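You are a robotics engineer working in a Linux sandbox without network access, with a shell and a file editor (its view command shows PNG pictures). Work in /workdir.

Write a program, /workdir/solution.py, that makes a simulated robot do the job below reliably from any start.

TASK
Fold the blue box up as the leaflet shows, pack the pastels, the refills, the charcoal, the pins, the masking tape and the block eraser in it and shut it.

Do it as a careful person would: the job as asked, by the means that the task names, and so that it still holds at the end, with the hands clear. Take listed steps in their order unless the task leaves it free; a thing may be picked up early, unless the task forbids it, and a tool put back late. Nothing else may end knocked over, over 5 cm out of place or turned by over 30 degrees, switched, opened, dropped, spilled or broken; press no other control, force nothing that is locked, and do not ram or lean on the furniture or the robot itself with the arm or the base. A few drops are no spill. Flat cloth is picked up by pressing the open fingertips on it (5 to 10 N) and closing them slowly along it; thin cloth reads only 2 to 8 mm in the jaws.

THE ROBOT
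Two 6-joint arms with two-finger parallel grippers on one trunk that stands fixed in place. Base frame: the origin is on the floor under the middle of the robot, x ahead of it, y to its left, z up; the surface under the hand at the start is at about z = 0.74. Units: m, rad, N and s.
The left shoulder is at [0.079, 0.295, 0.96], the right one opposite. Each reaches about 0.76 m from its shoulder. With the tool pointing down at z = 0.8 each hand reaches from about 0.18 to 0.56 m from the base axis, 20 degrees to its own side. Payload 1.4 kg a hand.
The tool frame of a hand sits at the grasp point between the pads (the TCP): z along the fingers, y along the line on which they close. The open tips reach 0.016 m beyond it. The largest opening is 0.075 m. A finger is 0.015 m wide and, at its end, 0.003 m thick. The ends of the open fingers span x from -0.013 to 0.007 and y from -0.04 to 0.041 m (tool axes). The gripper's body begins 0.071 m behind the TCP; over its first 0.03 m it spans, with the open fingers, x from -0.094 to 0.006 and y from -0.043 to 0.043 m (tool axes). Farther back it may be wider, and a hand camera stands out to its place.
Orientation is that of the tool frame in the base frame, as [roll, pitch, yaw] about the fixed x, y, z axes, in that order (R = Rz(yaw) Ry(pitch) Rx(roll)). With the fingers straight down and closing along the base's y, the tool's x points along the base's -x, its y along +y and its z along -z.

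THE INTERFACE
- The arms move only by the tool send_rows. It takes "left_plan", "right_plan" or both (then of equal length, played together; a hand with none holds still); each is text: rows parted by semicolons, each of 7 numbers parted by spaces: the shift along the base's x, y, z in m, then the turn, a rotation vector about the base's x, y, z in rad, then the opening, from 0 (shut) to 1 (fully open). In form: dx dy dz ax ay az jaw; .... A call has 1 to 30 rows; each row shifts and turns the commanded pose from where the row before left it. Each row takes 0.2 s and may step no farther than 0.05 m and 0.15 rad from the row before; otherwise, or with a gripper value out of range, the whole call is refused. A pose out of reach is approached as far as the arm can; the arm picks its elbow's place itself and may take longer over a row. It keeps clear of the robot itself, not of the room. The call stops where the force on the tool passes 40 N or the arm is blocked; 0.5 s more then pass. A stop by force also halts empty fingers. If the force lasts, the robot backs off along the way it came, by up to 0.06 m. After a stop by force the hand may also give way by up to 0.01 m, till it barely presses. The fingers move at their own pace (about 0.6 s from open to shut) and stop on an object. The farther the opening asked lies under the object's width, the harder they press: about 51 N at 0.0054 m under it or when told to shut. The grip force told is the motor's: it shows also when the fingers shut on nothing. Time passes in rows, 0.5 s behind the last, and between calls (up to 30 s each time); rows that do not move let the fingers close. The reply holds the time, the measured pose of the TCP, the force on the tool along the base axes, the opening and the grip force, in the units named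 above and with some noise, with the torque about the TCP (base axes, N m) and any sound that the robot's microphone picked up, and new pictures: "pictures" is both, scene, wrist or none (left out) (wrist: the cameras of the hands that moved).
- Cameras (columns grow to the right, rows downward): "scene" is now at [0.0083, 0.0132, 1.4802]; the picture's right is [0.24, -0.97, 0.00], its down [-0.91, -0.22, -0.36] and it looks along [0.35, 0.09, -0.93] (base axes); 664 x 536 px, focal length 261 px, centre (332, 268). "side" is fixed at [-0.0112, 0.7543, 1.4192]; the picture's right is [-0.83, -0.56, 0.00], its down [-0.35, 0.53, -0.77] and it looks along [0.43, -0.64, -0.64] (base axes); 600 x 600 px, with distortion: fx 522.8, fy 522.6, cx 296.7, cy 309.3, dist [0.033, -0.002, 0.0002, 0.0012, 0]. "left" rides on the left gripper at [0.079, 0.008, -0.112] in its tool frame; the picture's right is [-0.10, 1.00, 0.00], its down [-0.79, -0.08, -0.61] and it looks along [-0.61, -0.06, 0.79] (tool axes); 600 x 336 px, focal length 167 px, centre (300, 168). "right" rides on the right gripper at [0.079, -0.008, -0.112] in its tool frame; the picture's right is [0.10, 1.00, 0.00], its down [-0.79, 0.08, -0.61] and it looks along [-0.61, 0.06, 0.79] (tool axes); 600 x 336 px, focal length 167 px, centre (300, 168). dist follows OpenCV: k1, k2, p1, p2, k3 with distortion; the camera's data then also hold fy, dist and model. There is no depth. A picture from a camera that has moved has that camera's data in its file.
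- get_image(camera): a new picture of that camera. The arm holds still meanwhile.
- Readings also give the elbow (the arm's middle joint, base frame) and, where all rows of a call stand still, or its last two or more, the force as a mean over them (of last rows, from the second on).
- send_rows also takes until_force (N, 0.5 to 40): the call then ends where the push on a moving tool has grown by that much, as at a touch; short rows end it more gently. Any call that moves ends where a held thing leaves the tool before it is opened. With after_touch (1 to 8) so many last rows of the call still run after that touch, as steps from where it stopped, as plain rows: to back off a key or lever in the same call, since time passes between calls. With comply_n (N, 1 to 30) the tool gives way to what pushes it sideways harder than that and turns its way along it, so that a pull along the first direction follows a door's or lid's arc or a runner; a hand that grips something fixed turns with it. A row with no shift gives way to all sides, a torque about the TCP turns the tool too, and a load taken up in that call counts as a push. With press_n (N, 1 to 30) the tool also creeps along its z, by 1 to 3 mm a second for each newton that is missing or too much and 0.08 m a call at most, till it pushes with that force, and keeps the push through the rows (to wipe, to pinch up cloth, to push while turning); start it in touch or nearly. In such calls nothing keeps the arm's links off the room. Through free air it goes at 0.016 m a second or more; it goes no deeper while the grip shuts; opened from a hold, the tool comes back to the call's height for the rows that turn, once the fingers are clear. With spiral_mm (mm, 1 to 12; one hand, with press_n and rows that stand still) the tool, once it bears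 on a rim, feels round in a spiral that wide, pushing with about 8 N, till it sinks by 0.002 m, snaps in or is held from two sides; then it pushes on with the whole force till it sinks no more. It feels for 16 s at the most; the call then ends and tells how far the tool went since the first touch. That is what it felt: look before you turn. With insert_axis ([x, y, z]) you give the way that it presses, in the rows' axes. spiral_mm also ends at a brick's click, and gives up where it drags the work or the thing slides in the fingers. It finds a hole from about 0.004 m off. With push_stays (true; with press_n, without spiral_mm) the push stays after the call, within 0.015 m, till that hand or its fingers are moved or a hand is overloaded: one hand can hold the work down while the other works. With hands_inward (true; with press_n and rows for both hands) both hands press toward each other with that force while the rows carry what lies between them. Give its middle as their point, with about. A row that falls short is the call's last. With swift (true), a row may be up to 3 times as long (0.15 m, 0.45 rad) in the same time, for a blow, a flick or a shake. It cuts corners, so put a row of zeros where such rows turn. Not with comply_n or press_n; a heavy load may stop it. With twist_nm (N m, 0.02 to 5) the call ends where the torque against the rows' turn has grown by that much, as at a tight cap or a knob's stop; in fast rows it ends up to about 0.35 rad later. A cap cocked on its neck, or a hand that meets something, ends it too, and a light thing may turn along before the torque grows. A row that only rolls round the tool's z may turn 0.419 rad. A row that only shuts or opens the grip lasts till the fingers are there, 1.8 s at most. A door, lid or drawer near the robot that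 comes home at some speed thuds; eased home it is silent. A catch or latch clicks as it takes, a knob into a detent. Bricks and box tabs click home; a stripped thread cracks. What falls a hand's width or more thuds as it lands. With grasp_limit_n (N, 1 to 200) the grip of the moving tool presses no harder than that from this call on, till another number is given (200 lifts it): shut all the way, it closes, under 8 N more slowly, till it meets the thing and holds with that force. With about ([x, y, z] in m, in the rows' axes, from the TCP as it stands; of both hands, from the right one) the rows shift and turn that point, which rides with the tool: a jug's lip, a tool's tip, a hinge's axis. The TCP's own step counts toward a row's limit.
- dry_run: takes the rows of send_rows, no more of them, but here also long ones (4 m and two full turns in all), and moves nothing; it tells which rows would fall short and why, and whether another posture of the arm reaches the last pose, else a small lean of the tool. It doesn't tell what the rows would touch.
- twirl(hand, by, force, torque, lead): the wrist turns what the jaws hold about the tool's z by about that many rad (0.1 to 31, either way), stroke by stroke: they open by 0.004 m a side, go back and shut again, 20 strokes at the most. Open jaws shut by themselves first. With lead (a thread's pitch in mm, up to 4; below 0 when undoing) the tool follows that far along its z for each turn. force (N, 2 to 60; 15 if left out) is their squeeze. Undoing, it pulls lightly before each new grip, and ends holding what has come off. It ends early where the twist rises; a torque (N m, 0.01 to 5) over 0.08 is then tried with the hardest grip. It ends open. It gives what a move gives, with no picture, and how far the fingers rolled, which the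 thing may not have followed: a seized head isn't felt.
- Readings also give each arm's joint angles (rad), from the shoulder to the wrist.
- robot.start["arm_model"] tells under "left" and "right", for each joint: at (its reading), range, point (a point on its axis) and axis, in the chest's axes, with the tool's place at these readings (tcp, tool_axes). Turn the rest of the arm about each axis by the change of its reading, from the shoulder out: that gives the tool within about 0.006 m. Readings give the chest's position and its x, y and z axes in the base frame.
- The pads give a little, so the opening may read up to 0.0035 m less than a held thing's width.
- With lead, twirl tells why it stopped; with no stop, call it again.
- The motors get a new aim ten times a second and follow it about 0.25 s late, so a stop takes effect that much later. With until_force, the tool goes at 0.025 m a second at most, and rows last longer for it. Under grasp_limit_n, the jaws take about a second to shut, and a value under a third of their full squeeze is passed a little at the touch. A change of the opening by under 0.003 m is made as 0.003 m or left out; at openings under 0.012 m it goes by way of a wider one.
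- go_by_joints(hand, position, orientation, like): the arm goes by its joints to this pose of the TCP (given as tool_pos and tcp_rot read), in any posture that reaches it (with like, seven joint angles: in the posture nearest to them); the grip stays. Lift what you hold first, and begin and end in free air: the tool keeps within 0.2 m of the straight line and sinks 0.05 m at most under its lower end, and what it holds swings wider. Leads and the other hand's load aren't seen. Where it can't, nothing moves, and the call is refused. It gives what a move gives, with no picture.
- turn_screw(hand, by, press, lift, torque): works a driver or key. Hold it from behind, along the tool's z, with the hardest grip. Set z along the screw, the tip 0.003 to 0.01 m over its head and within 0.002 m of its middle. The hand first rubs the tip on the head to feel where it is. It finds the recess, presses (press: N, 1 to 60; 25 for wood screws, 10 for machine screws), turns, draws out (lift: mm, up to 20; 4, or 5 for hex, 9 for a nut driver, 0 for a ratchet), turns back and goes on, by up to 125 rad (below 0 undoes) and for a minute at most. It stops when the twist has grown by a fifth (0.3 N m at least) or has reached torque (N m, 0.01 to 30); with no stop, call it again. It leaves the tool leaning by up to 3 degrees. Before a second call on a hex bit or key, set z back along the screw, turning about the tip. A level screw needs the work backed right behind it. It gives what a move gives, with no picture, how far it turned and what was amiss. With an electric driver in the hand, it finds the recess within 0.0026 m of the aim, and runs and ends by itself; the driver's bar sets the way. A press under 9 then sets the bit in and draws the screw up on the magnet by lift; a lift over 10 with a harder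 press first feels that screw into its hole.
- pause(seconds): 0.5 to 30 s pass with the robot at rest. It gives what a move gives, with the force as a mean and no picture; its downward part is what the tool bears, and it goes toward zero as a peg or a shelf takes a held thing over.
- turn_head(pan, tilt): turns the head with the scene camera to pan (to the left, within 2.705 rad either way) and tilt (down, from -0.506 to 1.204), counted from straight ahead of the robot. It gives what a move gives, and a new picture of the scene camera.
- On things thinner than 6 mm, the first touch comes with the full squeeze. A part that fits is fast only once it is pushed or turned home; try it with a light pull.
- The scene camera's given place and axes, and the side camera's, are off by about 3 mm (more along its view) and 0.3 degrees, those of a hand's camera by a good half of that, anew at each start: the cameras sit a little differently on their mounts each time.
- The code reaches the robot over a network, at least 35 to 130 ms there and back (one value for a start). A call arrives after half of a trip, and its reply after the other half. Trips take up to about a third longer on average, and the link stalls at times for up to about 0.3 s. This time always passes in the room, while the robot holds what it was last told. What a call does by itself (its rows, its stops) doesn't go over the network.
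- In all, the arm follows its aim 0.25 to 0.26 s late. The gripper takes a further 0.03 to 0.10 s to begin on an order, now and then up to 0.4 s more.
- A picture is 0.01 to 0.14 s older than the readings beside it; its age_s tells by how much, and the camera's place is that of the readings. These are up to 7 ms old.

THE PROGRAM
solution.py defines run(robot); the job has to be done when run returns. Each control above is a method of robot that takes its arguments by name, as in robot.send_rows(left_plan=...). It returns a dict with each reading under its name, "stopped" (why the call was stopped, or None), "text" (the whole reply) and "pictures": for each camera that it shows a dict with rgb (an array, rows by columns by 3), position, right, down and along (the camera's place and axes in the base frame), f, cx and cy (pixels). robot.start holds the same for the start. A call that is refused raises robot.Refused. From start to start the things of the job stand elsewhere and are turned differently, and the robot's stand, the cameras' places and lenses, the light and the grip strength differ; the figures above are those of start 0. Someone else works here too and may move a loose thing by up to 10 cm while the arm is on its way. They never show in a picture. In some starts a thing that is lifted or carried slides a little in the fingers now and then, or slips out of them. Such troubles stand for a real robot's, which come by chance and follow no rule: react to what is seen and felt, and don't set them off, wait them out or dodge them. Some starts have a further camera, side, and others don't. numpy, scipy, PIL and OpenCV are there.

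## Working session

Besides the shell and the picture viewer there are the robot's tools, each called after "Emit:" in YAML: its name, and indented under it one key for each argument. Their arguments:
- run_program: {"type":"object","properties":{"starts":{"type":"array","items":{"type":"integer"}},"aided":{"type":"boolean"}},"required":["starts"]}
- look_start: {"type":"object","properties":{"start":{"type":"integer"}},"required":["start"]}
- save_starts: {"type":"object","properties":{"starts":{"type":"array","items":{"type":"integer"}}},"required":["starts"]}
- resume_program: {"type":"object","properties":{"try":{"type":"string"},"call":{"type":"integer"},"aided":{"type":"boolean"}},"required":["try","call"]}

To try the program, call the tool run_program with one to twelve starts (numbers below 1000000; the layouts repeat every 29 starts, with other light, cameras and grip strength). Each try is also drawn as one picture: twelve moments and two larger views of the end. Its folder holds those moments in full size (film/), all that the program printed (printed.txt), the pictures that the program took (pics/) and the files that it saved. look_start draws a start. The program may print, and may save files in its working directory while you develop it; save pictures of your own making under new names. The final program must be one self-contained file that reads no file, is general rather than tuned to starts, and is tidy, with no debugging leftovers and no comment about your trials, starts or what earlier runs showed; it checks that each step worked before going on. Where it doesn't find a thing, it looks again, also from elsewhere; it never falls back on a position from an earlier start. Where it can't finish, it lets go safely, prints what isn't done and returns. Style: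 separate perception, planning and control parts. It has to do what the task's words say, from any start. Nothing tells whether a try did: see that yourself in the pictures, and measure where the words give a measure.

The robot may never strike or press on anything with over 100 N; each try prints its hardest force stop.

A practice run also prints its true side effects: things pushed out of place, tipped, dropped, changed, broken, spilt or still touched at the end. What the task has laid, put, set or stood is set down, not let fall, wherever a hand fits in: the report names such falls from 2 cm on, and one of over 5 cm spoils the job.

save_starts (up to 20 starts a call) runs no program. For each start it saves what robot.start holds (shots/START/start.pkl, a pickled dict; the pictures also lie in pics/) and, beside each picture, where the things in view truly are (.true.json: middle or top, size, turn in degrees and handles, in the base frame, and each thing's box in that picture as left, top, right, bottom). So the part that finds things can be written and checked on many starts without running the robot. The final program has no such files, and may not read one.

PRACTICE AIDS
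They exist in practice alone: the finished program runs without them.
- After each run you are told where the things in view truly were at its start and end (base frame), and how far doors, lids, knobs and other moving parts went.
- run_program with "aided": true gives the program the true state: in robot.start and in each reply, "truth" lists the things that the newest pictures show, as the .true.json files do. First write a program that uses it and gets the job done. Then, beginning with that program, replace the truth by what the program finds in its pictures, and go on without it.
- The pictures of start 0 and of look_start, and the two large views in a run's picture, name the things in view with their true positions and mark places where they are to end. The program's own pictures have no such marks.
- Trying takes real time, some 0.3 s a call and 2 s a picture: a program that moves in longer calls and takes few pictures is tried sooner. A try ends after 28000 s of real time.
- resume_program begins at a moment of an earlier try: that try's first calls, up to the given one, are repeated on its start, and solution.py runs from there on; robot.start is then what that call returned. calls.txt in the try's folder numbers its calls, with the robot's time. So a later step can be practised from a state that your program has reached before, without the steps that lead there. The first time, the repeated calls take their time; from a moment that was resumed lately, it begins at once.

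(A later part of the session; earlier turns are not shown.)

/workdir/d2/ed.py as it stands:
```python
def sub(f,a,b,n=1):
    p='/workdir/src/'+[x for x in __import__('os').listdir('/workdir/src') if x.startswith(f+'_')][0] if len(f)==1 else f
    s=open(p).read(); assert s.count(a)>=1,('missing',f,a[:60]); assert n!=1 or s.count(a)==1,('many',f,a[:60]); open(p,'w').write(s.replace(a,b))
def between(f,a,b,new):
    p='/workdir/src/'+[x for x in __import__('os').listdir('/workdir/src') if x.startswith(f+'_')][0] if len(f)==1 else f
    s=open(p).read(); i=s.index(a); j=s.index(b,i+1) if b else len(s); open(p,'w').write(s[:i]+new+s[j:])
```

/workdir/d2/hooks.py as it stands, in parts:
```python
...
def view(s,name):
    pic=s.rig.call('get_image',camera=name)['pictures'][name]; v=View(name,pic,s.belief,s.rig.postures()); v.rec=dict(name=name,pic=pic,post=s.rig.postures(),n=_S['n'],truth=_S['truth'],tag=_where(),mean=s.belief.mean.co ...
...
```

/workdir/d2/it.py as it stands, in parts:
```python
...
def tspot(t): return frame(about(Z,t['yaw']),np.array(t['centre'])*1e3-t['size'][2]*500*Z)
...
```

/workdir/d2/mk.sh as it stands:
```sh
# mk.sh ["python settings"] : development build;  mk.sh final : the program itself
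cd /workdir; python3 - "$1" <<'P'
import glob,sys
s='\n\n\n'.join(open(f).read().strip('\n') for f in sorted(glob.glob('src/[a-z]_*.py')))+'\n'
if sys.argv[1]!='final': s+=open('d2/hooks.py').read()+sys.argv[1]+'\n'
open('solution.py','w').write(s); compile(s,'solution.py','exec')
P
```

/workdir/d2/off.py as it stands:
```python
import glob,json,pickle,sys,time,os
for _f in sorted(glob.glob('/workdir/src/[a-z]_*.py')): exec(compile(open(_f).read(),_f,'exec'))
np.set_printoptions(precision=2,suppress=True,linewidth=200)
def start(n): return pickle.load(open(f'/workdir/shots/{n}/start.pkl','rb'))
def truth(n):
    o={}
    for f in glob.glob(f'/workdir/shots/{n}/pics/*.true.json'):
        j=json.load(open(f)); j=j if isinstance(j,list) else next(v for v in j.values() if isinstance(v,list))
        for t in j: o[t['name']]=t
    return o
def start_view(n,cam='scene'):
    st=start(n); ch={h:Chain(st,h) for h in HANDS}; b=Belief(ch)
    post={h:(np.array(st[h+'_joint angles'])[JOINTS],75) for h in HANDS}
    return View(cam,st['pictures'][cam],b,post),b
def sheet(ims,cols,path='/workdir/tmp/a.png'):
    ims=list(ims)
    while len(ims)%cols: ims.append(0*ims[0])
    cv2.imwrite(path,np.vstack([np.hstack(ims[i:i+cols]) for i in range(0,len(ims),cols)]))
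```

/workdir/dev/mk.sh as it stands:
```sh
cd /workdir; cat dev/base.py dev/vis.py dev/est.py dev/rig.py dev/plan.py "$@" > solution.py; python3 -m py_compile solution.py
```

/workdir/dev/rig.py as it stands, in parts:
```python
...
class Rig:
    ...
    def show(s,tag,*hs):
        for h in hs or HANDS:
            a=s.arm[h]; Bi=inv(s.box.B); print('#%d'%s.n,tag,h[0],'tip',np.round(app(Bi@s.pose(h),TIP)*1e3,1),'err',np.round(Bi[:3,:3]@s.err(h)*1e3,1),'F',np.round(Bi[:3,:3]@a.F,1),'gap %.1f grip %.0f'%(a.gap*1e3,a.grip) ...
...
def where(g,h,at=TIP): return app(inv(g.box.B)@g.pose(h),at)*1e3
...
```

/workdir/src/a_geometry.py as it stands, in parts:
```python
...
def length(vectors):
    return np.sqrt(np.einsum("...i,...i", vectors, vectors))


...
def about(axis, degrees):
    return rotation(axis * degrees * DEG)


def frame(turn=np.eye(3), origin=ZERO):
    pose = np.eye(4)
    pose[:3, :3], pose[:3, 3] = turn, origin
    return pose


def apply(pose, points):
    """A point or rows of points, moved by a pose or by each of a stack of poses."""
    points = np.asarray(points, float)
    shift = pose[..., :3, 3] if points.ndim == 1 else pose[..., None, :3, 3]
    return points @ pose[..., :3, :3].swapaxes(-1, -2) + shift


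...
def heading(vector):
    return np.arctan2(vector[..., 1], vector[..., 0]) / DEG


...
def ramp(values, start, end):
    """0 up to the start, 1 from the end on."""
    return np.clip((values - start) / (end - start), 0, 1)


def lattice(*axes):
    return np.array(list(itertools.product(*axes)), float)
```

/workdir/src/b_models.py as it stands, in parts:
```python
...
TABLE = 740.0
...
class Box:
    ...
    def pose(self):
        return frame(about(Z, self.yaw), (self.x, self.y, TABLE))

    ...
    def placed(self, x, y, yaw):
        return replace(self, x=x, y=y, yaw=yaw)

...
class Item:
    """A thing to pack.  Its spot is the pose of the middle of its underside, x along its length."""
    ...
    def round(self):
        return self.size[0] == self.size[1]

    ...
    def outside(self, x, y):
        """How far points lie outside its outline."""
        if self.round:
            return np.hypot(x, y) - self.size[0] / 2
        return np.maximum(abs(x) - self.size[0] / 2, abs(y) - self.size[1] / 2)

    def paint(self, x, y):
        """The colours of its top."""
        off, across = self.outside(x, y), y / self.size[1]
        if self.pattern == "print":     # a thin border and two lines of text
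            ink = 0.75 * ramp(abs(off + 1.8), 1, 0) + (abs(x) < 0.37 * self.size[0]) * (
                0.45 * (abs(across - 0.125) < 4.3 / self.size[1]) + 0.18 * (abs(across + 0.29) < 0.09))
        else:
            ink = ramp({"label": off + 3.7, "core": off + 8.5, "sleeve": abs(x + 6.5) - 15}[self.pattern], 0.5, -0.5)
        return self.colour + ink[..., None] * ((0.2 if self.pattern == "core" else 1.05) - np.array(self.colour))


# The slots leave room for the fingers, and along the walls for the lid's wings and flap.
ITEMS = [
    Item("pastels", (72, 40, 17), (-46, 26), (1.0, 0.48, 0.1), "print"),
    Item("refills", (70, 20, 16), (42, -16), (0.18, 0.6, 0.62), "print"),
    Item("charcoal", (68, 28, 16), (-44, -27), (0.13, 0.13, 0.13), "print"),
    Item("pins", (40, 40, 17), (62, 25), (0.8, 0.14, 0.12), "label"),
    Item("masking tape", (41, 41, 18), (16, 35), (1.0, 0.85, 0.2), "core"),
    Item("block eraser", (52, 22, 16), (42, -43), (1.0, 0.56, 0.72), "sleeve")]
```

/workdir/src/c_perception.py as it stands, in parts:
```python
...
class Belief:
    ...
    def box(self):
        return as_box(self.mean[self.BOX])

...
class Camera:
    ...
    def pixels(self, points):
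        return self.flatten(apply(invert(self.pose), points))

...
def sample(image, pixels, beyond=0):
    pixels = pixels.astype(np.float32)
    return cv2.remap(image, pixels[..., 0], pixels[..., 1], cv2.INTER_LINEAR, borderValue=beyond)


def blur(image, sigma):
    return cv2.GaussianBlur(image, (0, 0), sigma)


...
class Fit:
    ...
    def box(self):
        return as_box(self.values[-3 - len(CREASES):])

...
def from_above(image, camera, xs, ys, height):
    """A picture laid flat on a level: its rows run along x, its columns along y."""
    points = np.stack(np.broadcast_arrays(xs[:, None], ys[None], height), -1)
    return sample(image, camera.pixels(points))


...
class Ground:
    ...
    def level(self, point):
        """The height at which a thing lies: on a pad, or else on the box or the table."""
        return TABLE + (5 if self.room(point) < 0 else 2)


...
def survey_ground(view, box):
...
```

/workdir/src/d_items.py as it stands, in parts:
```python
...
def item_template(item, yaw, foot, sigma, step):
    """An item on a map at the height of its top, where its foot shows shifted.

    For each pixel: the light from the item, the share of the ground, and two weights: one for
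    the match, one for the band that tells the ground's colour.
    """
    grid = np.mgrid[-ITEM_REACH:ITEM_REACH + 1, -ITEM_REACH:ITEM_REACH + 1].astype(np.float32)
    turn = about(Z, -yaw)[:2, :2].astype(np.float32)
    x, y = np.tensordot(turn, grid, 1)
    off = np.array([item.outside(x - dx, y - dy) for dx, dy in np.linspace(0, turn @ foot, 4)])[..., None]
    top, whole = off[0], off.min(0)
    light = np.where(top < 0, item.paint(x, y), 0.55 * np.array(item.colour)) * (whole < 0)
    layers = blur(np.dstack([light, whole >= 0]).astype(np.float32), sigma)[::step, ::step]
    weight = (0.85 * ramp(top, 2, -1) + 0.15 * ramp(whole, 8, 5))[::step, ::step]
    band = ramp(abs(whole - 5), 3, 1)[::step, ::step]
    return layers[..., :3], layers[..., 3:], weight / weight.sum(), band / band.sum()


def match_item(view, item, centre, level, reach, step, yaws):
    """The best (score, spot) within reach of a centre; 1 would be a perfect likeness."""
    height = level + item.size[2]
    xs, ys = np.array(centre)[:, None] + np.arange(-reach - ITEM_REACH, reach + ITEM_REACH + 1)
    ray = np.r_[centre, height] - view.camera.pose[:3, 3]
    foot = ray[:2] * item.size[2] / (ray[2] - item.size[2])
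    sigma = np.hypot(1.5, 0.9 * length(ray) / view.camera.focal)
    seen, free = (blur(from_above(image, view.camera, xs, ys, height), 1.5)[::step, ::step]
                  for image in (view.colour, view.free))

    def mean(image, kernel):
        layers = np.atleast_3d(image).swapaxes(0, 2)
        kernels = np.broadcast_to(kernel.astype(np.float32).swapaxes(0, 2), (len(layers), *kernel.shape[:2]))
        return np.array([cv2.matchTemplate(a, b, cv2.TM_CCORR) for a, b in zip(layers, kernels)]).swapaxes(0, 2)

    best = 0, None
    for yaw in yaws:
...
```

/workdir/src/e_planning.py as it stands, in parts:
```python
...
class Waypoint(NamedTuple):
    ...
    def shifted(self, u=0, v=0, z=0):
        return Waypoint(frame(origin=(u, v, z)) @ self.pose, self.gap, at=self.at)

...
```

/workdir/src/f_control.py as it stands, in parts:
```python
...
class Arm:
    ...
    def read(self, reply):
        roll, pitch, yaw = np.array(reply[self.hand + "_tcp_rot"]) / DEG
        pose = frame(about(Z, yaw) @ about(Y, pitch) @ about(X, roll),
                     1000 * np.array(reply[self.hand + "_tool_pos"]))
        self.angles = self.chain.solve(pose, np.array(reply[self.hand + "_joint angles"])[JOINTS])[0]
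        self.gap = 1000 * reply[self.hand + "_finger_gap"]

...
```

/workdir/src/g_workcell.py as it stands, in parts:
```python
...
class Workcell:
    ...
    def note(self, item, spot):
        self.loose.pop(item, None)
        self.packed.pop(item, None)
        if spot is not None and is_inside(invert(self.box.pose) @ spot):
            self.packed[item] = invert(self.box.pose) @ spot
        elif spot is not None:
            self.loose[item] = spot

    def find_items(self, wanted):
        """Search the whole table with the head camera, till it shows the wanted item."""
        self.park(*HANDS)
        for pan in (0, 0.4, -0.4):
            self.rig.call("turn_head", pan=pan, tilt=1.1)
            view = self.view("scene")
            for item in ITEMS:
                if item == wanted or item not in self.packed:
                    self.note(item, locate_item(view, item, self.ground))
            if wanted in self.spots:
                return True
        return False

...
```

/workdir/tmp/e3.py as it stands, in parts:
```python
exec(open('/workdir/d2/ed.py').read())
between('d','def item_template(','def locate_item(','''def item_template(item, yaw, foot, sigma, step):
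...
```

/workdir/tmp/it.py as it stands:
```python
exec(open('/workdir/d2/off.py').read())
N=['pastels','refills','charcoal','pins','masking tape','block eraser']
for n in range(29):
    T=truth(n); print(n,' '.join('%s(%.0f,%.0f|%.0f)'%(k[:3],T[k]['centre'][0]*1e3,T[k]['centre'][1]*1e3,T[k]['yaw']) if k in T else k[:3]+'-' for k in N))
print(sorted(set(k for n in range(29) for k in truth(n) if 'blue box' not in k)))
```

```bash
cd /workdir; export OMP_NUM_THREADS=1; cat > tmp/e4.py <<'E'
exec(open('/workdir/d2/ed.py').read())
between('b','    def paint(self, x, y):',None,'''    def paint(self, x, y):
        """The light that its top gives off, which is the square of what a picture reads."""
        off, across = self.outside(x, y), y / self.size[1]
        if self.pattern == "print":     # a thin border and two lines of text
            text = 0.38 * (abs(across - 0.135) < 3.9 / self.size[1]) + 0.19 * (abs(across + 0.26) < 0.08)
            ink = 0.7 * ramp(abs(off + self.size[1] / 12), 1, 0) + text * (abs(x) < 0.375 * self.size[0])
        else:
            ink = {"label": off < -3.7, "core": off < -8.5, "sleeve": abs(x + 6.5) < 15}[self.pattern]
        plain = np.square(self.colour)
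        return plain + ink[..., None] * ((0.02 if self.pattern == "core" else 1) - plain)


# The slots leave room for the fingers, and along the walls for the lid's wings and flap.
ITEMS = [
    Item("pastels", (72, 40, 17), (-46, 26), (0.93, 0.48, 0.1), "print"),
    Item("refills", (70, 20, 16), (42, -16), (0.24, 0.56, 0.56), "print"),
    Item("charcoal", (68, 28, 16), (-44, -27), (0.14, 0.14, 0.14), "print"),
    Item("pins", (40, 40, 17), (62, 25), (0.75, 0.15, 0.13), "label"),
    Item("masking tape", (41, 41, 18), (16, 35), (0.95, 0.8, 0.18), "core"),
    Item("block eraser", (52, 22, 16), (42, -43), (1.0, 0.62, 0.77), "sleeve")]
''')
sub('d','''    light = np.where(top < 0, item.paint(x, y), 0.55 * np.array(item.colour)) * (whole < 0)
    layers = blur(np.dstack([light, whole >= 0]).astype(np.float32), sigma)[::step, ::step]
''','''    light = np.where(top < 0, item.paint(x, y), 0.01 + 0.3 * np.square(item.colour)) * (whole < 0)
    layers = blur(np.dstack([light, whole < 0]).astype(np.float32), sigma)[::step, ::step]
''')
sub('d','''    return layers[..., :3], layers[..., 3:], weight''','''    return np.sqrt(layers[..., :3] * layers[..., 3:]), 1 - layers[..., 3:], weight''')
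sub('d','''np.hypot(1.5, 0.9 * length(ray) / view.camera.focal)
    seen, free = (blur(from_above(image, view.camera, xs, ys, height), 1.5)[::step, ::step]
                  for image in (view.colour, view.free))''','''np.hypot(SOFT, 0.75 * length(ray) / view.camera.focal)
    seen, free = (np.sqrt(blur(from_above(image ** 2, view.camera, xs, ys, height), SOFT)[::step, ::step])
                  for image in (view.colour, view.free))''')
sub('d','''border
''','''border
SOFT = 2.0          # blur that makes sharp and dull cameras alike
''')
E
python3 tmp/e4.py; python3 -W ignore d2/it.py scene,fetch,stow 081_start14 081_start15 081_start27 081_start5 | tail -45
```

```text
081_start14 95 stow charcoal 0.00 other 0.32 [nan nan nan]
081_start14 156 stow masking tape 0.21 other 0.00 [ 7.4 -0.7  0. ]
081_start15 72 stow charcoal 0.00 other 0.24 [nan nan nan]
081_start15 75 fetch charcoal 0.00 other 0.35 [nan nan nan]
081_start27 34 fetch refills 0.00 other 0.41 [nan nan nan]
081_start27 52 fetch charcoal 0.00 other 0.36 [nan nan nan]
('fetch', 'block eraser') 9 score min 0.75 med 0.89 other max 0.00 err rms [7.5 3.4 2.1] max [10.  5.  3.] 0.34s
('fetch', 'charcoal') 7 score min 0.00 med 0.50 other max 0.36 err rms [3.  3.9 0.6] max [6. 5. 1.] 0.34s
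('fetch', 'masking tape') 6 score min 0.67 med 0.79 other max 0.00 err rms [3.8 3.8 0. ] max [7. 7. 0.] 0.03s
('fetch', 'pastels') 4 score min 0.62 med 0.75 other max 0.00 err rms [2.5 2.8 1.3] max [4. 5. 2.] 0.34s
('fetch', 'pins') 5 score min 0.74 med 0.86 other max 0.00 err rms [4.1 2.6 0. ] max [7. 4. 0.] 0.03s
('fetch', 'refills') 6 score min 0.00 med 0.51 other max 0.46 err rms [2.9 2.9 0.7] max [4. 4. 1.] 0.33s
('scene', 'block eraser') 4 score min 0.90 med 0.90 other max 0.54 err rms [4.6 2.7 0.7] max [7. 4. 1.] 1.71s
('scene', 'charcoal') 4 score min 0.60 med 0.64 other max 0.46 err rms [4.2 3.8 1.1] max [8. 6. 2.] 1.72s
('scene', 'masking tape') 4 score min 0.68 med 0.75 other max 0.03 err rms [4.3 3.9 0. ] max [8. 7. 0.] 0.18s
('scene', 'pastels') 4 score min 0.74 med 0.78 other max 0.23 err rms [4.7 2.7 0.9] max [9. 4. 1.] 1.73s
('scene', 'pins') 4 score min 0.80 med 0.82 other max 0.68 err rms [3.8 2.9 0. ] max [4. 4. 0.] 0.20s
('scene', 'refills') 4 score min 0.70 med 0.75 other max 0.53 err rms [3.  2.5 1.6] max [4. 4. 3.] 1.72s
('stow', 'block eraser') 7 score min 0.78 med 0.90 other max 0.00 err rms [1.  3.1 2.4] max [2.2 4.  3.9] 0.33s
('stow', 'charcoal') 6 score min 0.00 med 0.23 other max 0.32 err rms [2.5 0.9 0.9] max [3.5 1.3 1.2] 0.33s
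('stow', 'masking tape') 6 score min 0.21 med 0.75 other max 0.00 err rms [3.5 0.4 0. ] max [7.4 0.7 0. ] 0.03s
('stow', 'pastels') 4 score min 0.46 med 0.50 other max 0.00 err rms [1.4 0.3 0.4] max [2.5 0.6 0.6] 0.33s
('stow', 'pins') 5 score min 0.82 med 0.89 other max 0.00 err rms [1.6 1.9 0. ] max [2.3 3.4 0. ] 0.03s
('stow', 'refills') 5 score min 0.45 med 0.56 other max 0.00 err rms [3.5 0.8 0.8] max [6.1 1.3 1.3] 0.34s
```

```bash
cd /workdir; export OMP_NUM_THREADS=1; cat > src/d_items.py <<'E'

# ---- the items -----------------------------------------------------------------------

ITEM_REACH = 54                                     # from the middle of a template to its border
VIVID = (2 * np.eye(3) - 1 / 3).astype(np.float32)  # makes hue count more than brightness


def item_template(item, yaw, foot, sigma, step):
    """An item on a map at the height of its top, where its foot shows shifted.

    For each pixel: what comes from the item, the share of the ground, and two weights: one for
    the match, one for the band that tells the ground's colour.
    """
    grid = np.mgrid[-ITEM_REACH:ITEM_REACH + 1, -ITEM_REACH:ITEM_REACH + 1].astype(np.float32)
    turn = about(Z, -yaw)[:2, :2].astype(np.float32)
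    x, y = np.tensordot(turn, grid, 1)
    off = np.array([item.outside(x - dx, y - dy) for dx, dy in np.linspace(0, turn @ foot, 4)])[..., None]
    top, whole = off[0], off.min(0)
    light = np.where(top < 0, item.paint(x, y), 0.01 + 0.3 * np.square(item.colour)) * (whole < 0)
    light, share = np.split(blur(np.dstack([light, whole < 0]).astype(np.float32), sigma)[::step, ::step], [3], 2)
    weight = (0.85 * ramp(top, 2, -1) + 0.15 * ramp(whole, 8, 5))[::step, ::step]
    band = ramp(abs(whole - 5), 3, 1)[::step, ::step]
    return np.sqrt(light * share) @ VIVID, 1 - share, weight / weight.sum(), band / band.sum()


def weighed(image, kernel):
    """The weighted sums, channel by channel, for each place where the kernel fits in the image."""
    layers = cv2.split(image)
    kernels = itertools.cycle(cv2.split(kernel.astype(np.float32)))
    return np.dstack([cv2.matchTemplate(layer, next(kernels), cv2.TM_CCORR) for layer in layers])


def likeness(seen, free, template):
    """For each place the share of the picture's variance that the item, on plain ground, accounts for."""
    light, clear, weight, band = template
    ground, power = weighed(seen, band), weighed(length(seen) ** 2, weight)[..., 0]
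    bare = power + (ground * (ground * (weight * clear ** 2).sum() - 2 * weighed(seen, weight * clear))).sum(2)
    cross = (weighed(seen, weight * light) - ground * (weight * clear * light).sum((0, 1))).sum(2)
    own = (weight * light ** 2).sum()
    gain = np.clip(cross / own, 0.5, 1.4)
    misfit = bare - 2 * gain * cross + gain ** 2 * own
    variance = power - length(weighed(seen, weight)) ** 2
    return (variance - misfit) / (variance + 0.002) * ramp(weighed(free, weight)[..., 0], 0.4, 0.8)


def match_item(view, item, centre, level, reach, step, yaws):
    """(score, spot) of each fair match within reach of a centre."""
    height, soft = level + item.size[2], 1.5 + step / 2
    xs, ys = centre[:, None] + np.arange(-reach - ITEM_REACH, reach + ITEM_REACH + 1)
    seen, free = (np.sqrt(blur(from_above(image ** 2, view.camera, xs, ys, height), soft)[::step, ::step])
                  for image in (view.colour, view.free))
    ray = np.r_[centre, height] - view.camera.pose[:3, 3]
    foot = ray[:2] * item.size[2] / (ray[2] - item.size[2])
    sigma = np.hypot(soft, 0.75 * length(ray) / view.camera.focal)
    yaws = [0] if item.round else yaws
    scores = np.array([likeness(seen @ VIVID, free, item_template(item, yaw, foot, sigma, step)) for yaw in yaws])
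    best = scores.max(0)
    return [(best[row, column], frame(about(Z, yaws[scores[:, row, column].argmax()]),
                                      (*(centre + step * np.array([row, column]) - reach), level)))
            for row, column in np.argwhere((best == cv2.dilate(best, np.ones((9, 9)))) & (best > 0.05))]


def locate_item(view, item, ground, near=None):
    """The spot of an item, anywhere on the table or near an expected one; None if it doesn't show."""
    def worth(match):
        return match[0] - (0 if near is None else 0.15 * ramp(length(match[1][:2, 3] - near[:2, 3]), 15, 60))

    centres = lattice((340, 620), range(-560, 561, 280)) if near is None else [near[:2, 3]]
    rough = [match for centre in centres
             for match in match_item(view, item, centre, TABLE + 4, 141, 3, range(0, 360, 12))]
    fine = [match for _, spot in sorted(rough, key=worth)[-4:]
            for match in match_item(view, item, spot[:2, 3], ground.level(spot[:2, 3]), 9, 1,
                                    heading(spot[:2, 0]) + lattice((0, 180), range(-8, 9, 2)).sum(1))]
    view.fits = fine
    best = max(fine, key=worth, default=None)
    return best[1] if best and worth(best) > 0.25 else None
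E
python3 -W ignore d2/it.py scene,fetch,stow 081_start14 081_start15 081_start27 081_start5 | tail -45
cat > d2/it2.py <<'E'
__name__='x'
exec(open('/workdir/d2/it.py').read())
ST={}
for n in map(int,sys.argv[1:]):
    v,b=start_view(n); T=truth(n); t=T['blue box']; g=survey_ground(v,b.box.placed(t['centre'][0]*1e3,t['centre'][1]*1e3,t['yaw']))
    for it in ITEMS:
        if it.name not in T: continue
        S=tspot(T[it.name])
        if sample(v.free,v.camera.pixels(apply(S,lattice((-30,0,30),(-15,15),(10,))))[None]).min()<0.5: continue
        locate_item(v,it,g); f=[sc for sc,sp in v.fits if length(sp[:2,3]-S[:2,3])<18]; o=[(sc,sp) for sc,sp in v.fits if length(sp[:2,3]-S[:2,3])>=18]
        a=max(f,default=0); c,sp=max(o,key=lambda e:e[0],default=(0,np.eye(4))); ST.setdefault(it.name,[]).append((a,c))
        if a<c+0.1: print(n,it.name,'%.2f other %.2f'%(a,c),sp[:2,3].round())
for k,a in ST.items(): a=np.array(a); print(k,len(a),np.percentile(a[:,0],(0,20,50)),np.percentile(a[:,1],(50,80,100)))
E
(python3 d2/it2.py $(seq 0 14) > tmp/o1.txt &  python3 d2/it2.py $(seq 15 28) > tmp/o2.txt; wait); cat tmp/o1.txt tmp/o2.txt
```

```text
081_start14 156 stow masking tape 0.29 other 0.00 [ 7.4 -0.7  0. ]
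('fetch', 'block eraser') 9 score min 0.76 med 0.88 other max 0.40 err rms [7.4 3.5 2.6] max [10.  5.  4.] 0.87s
('fetch', 'charcoal') 7 score min 0.39 med 0.54 other max 0.35 err rms [2.7 3.6 0.8] max [6. 5. 1.] 0.89s
('fetch', 'masking tape') 6 score min 0.69 med 0.82 other max 0.00 err rms [3.8 3.8 0. ] max [7. 7. 0.] 0.03s
('fetch', 'pastels') 4 score min 0.62 med 0.77 other max 0.00 err rms [2.5 3.  1.3] max [4. 5. 2.] 0.32s
('fetch', 'pins') 5 score min 0.71 med 0.78 other max 0.54 err rms [4.3 2.6 0. ] max [7. 4. 0.] 0.06s
('fetch', 'refills') 6 score min 0.45 med 0.55 other max 0.20 err rms [2.4 2.2 0.7] max [4. 4. 1.] 0.88s
('scene', 'block eraser') 4 score min 0.90 med 0.90 other max 0.52 err rms [4.6 2.7 0.9] max [7. 4. 1.] 2.10s
('scene', 'charcoal') 4 score min 0.56 med 0.62 other max 0.46 err rms [4.2 3.8 0.9] max [8. 6. 1.] 2.11s
('scene', 'masking tape') 4 score min 0.59 med 0.66 other max 0.00 err rms [4.3 3.4 0. ] max [8. 6. 0.] 0.18s
('scene', 'pastels') 4 score min 0.78 med 0.79 other max 0.00 err rms [4.7 2.7 0.9] max [9. 4. 1.] 1.60s
('scene', 'pins') 4 score min 0.79 med 0.81 other max 0.66 err rms [3.5 2.9 0. ] max [4. 4. 0.] 0.22s
('scene', 'refills') 4 score min 0.67 med 0.75 other max 0.36 err rms [3.1 2.5 0.5] max [5. 4. 1.] 2.10s
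('stow', 'block eraser') 7 score min 0.79 med 0.88 other max 0.37 err rms [1.  3.3 2.4] max [2.2 4.7 3.9] 0.87s
('stow', 'charcoal') 6 score min 0.45 med 0.53 other max 0.25 err rms [1.9 0.9 0.7] max [3.5 1.3 1.2] 0.82s
('stow', 'masking tape') 6 score min 0.29 med 0.76 other max 0.00 err rms [3.5 0.4 0. ] max [7.4 0.7 0. ] 0.03s
('stow', 'pastels') 4 score min 0.56 med 0.62 other max 0.00 err rms [1.4 0.3 0.4] max [2.5 0.6 0.6] 0.32s
('stow', 'pins') 5 score min 0.77 med 0.85 other max 0.42 err rms [1.6 1.9 0. ] max [2.3 3.4 0. ] 0.06s
('stow', 'refills') 5 score min 0.40 med 0.53 other max 0.21 err rms [2.9 0.9 0.7] max [5.1 1.3 1.3] 0.89s
refills 8 [0.72 0.73 0.75] [0.31 0.34 0.36]
pins 8 [0.82 0.82 0.83] [0.61 0.63 0.64]
block eraser 6 [0.91 0.91 0.92] [0.46 0.47 0.47]
pastels 8 [0.71 0.78 0.81] [0. 0. 0.]
charcoal 8 [0.57 0.59 0.62] [0.38 0.39 0.4 ]
masking tape 7 [0.65 0.66 0.72] [0. 0. 0.]
refills 5 [0.72 0.73 0.75] [0.33 0.34 0.36]
charcoal 10 [0.53 0.6  0.62] [0.37 0.43 0.45]
pins 7 [0.78 0.78 0.82] [0.63 0.65 0.67]
block eraser 5 [0.91 0.91 0.92] [0.47 0.51 0.66]
pastels 9 [0.65 0.81 0.82] [0. 0. 0.]
masking tape 10 [0.54 0.62 0.73] [0. 0. 0.]
```

```bash
cd /workdir; export OMP_NUM_THREADS=1; cat > tmp/e5.py <<'E'
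exec(open('/workdir/d2/ed.py').read())
sub('d','''    off = np.array([item.outside(x - dx, y - dy) for dx, dy in np.linspace(0, turn @ foot, 4)])[..., None]
    top, whole = off[0], off.min(0)
    light = np.where(top < 0, item.paint(x, y), 0.01 + 0.3 * np.square(item.colour)) * (whole < 0)
''','''    shifts = np.linspace(0, turn @ foot, 5)
    off = np.array([item.outside(x - dx, y - dy) for dx, dy in shifts])[..., None]
    top, whole = off[0], off.min(0)
    flank = 0.01 + 0.3 * item.paint(x - shifts[2, 0], np.full_like(y, item.size[1]))
    light = np.where(top < 0, item.paint(x, y), flank) * (whole < 0)
''')
sub('d','''    best = max(fine, key=worth, default=None)
    return best[1] if best and worth(best) > 0.25 else None''','''    return max((match for match in fine if match[0] > LEAST_LIKENESS[item.pattern]), key=worth, default=(0, None))[1]''')
sub('d','''brightness
''','''brightness
LEAST_LIKENESS = {"print": 0.3, "core": 0.2, "label": 0.6, "sleeve": 0.55}
''')
sub('d','''key=worth, default=(0, None))[1]''','''
               key=worth, default=(0, None))[1]''')
sub('d',''']), 
''',''']),
''')
sub('g','''            for item in ITEMS:
                if item == wanted or item not in self.packed:
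                    self.note(item, locate_item(view, item, self.ground))
''','''            for item in ITEMS:
                if item == wanted or item not in self.spots:
                    self.note(item, locate_item(view, item, self.ground))
''')
E
python3 tmp/e5.py; python3 -W ignore d2/it.py fetch,stow 081_start14 081_start15 081_start27 081_start5 | grep eraser; sed -i 's/    view.fits = fine/    view.fits = fine/' src/d_items.py; bash d2/mk.sh "AID=True; UNTIL=16; SKIP=range(11); WATCH=()" && python3 -c "import solution" && echo ok
```

```text
('fetch', 'block eraser') 9 score min 0.75 med 0.89 other max 0.39 err rms [7.6 3.8 2.6] max [10.  6.  4.] 0.87s
('stow', 'block eraser') 7 score min 0.80 med 0.89 other max 0.36 err rms [1.  3.3 2.8] max [2.2 4.7 4.1] 0.87s
ok
```

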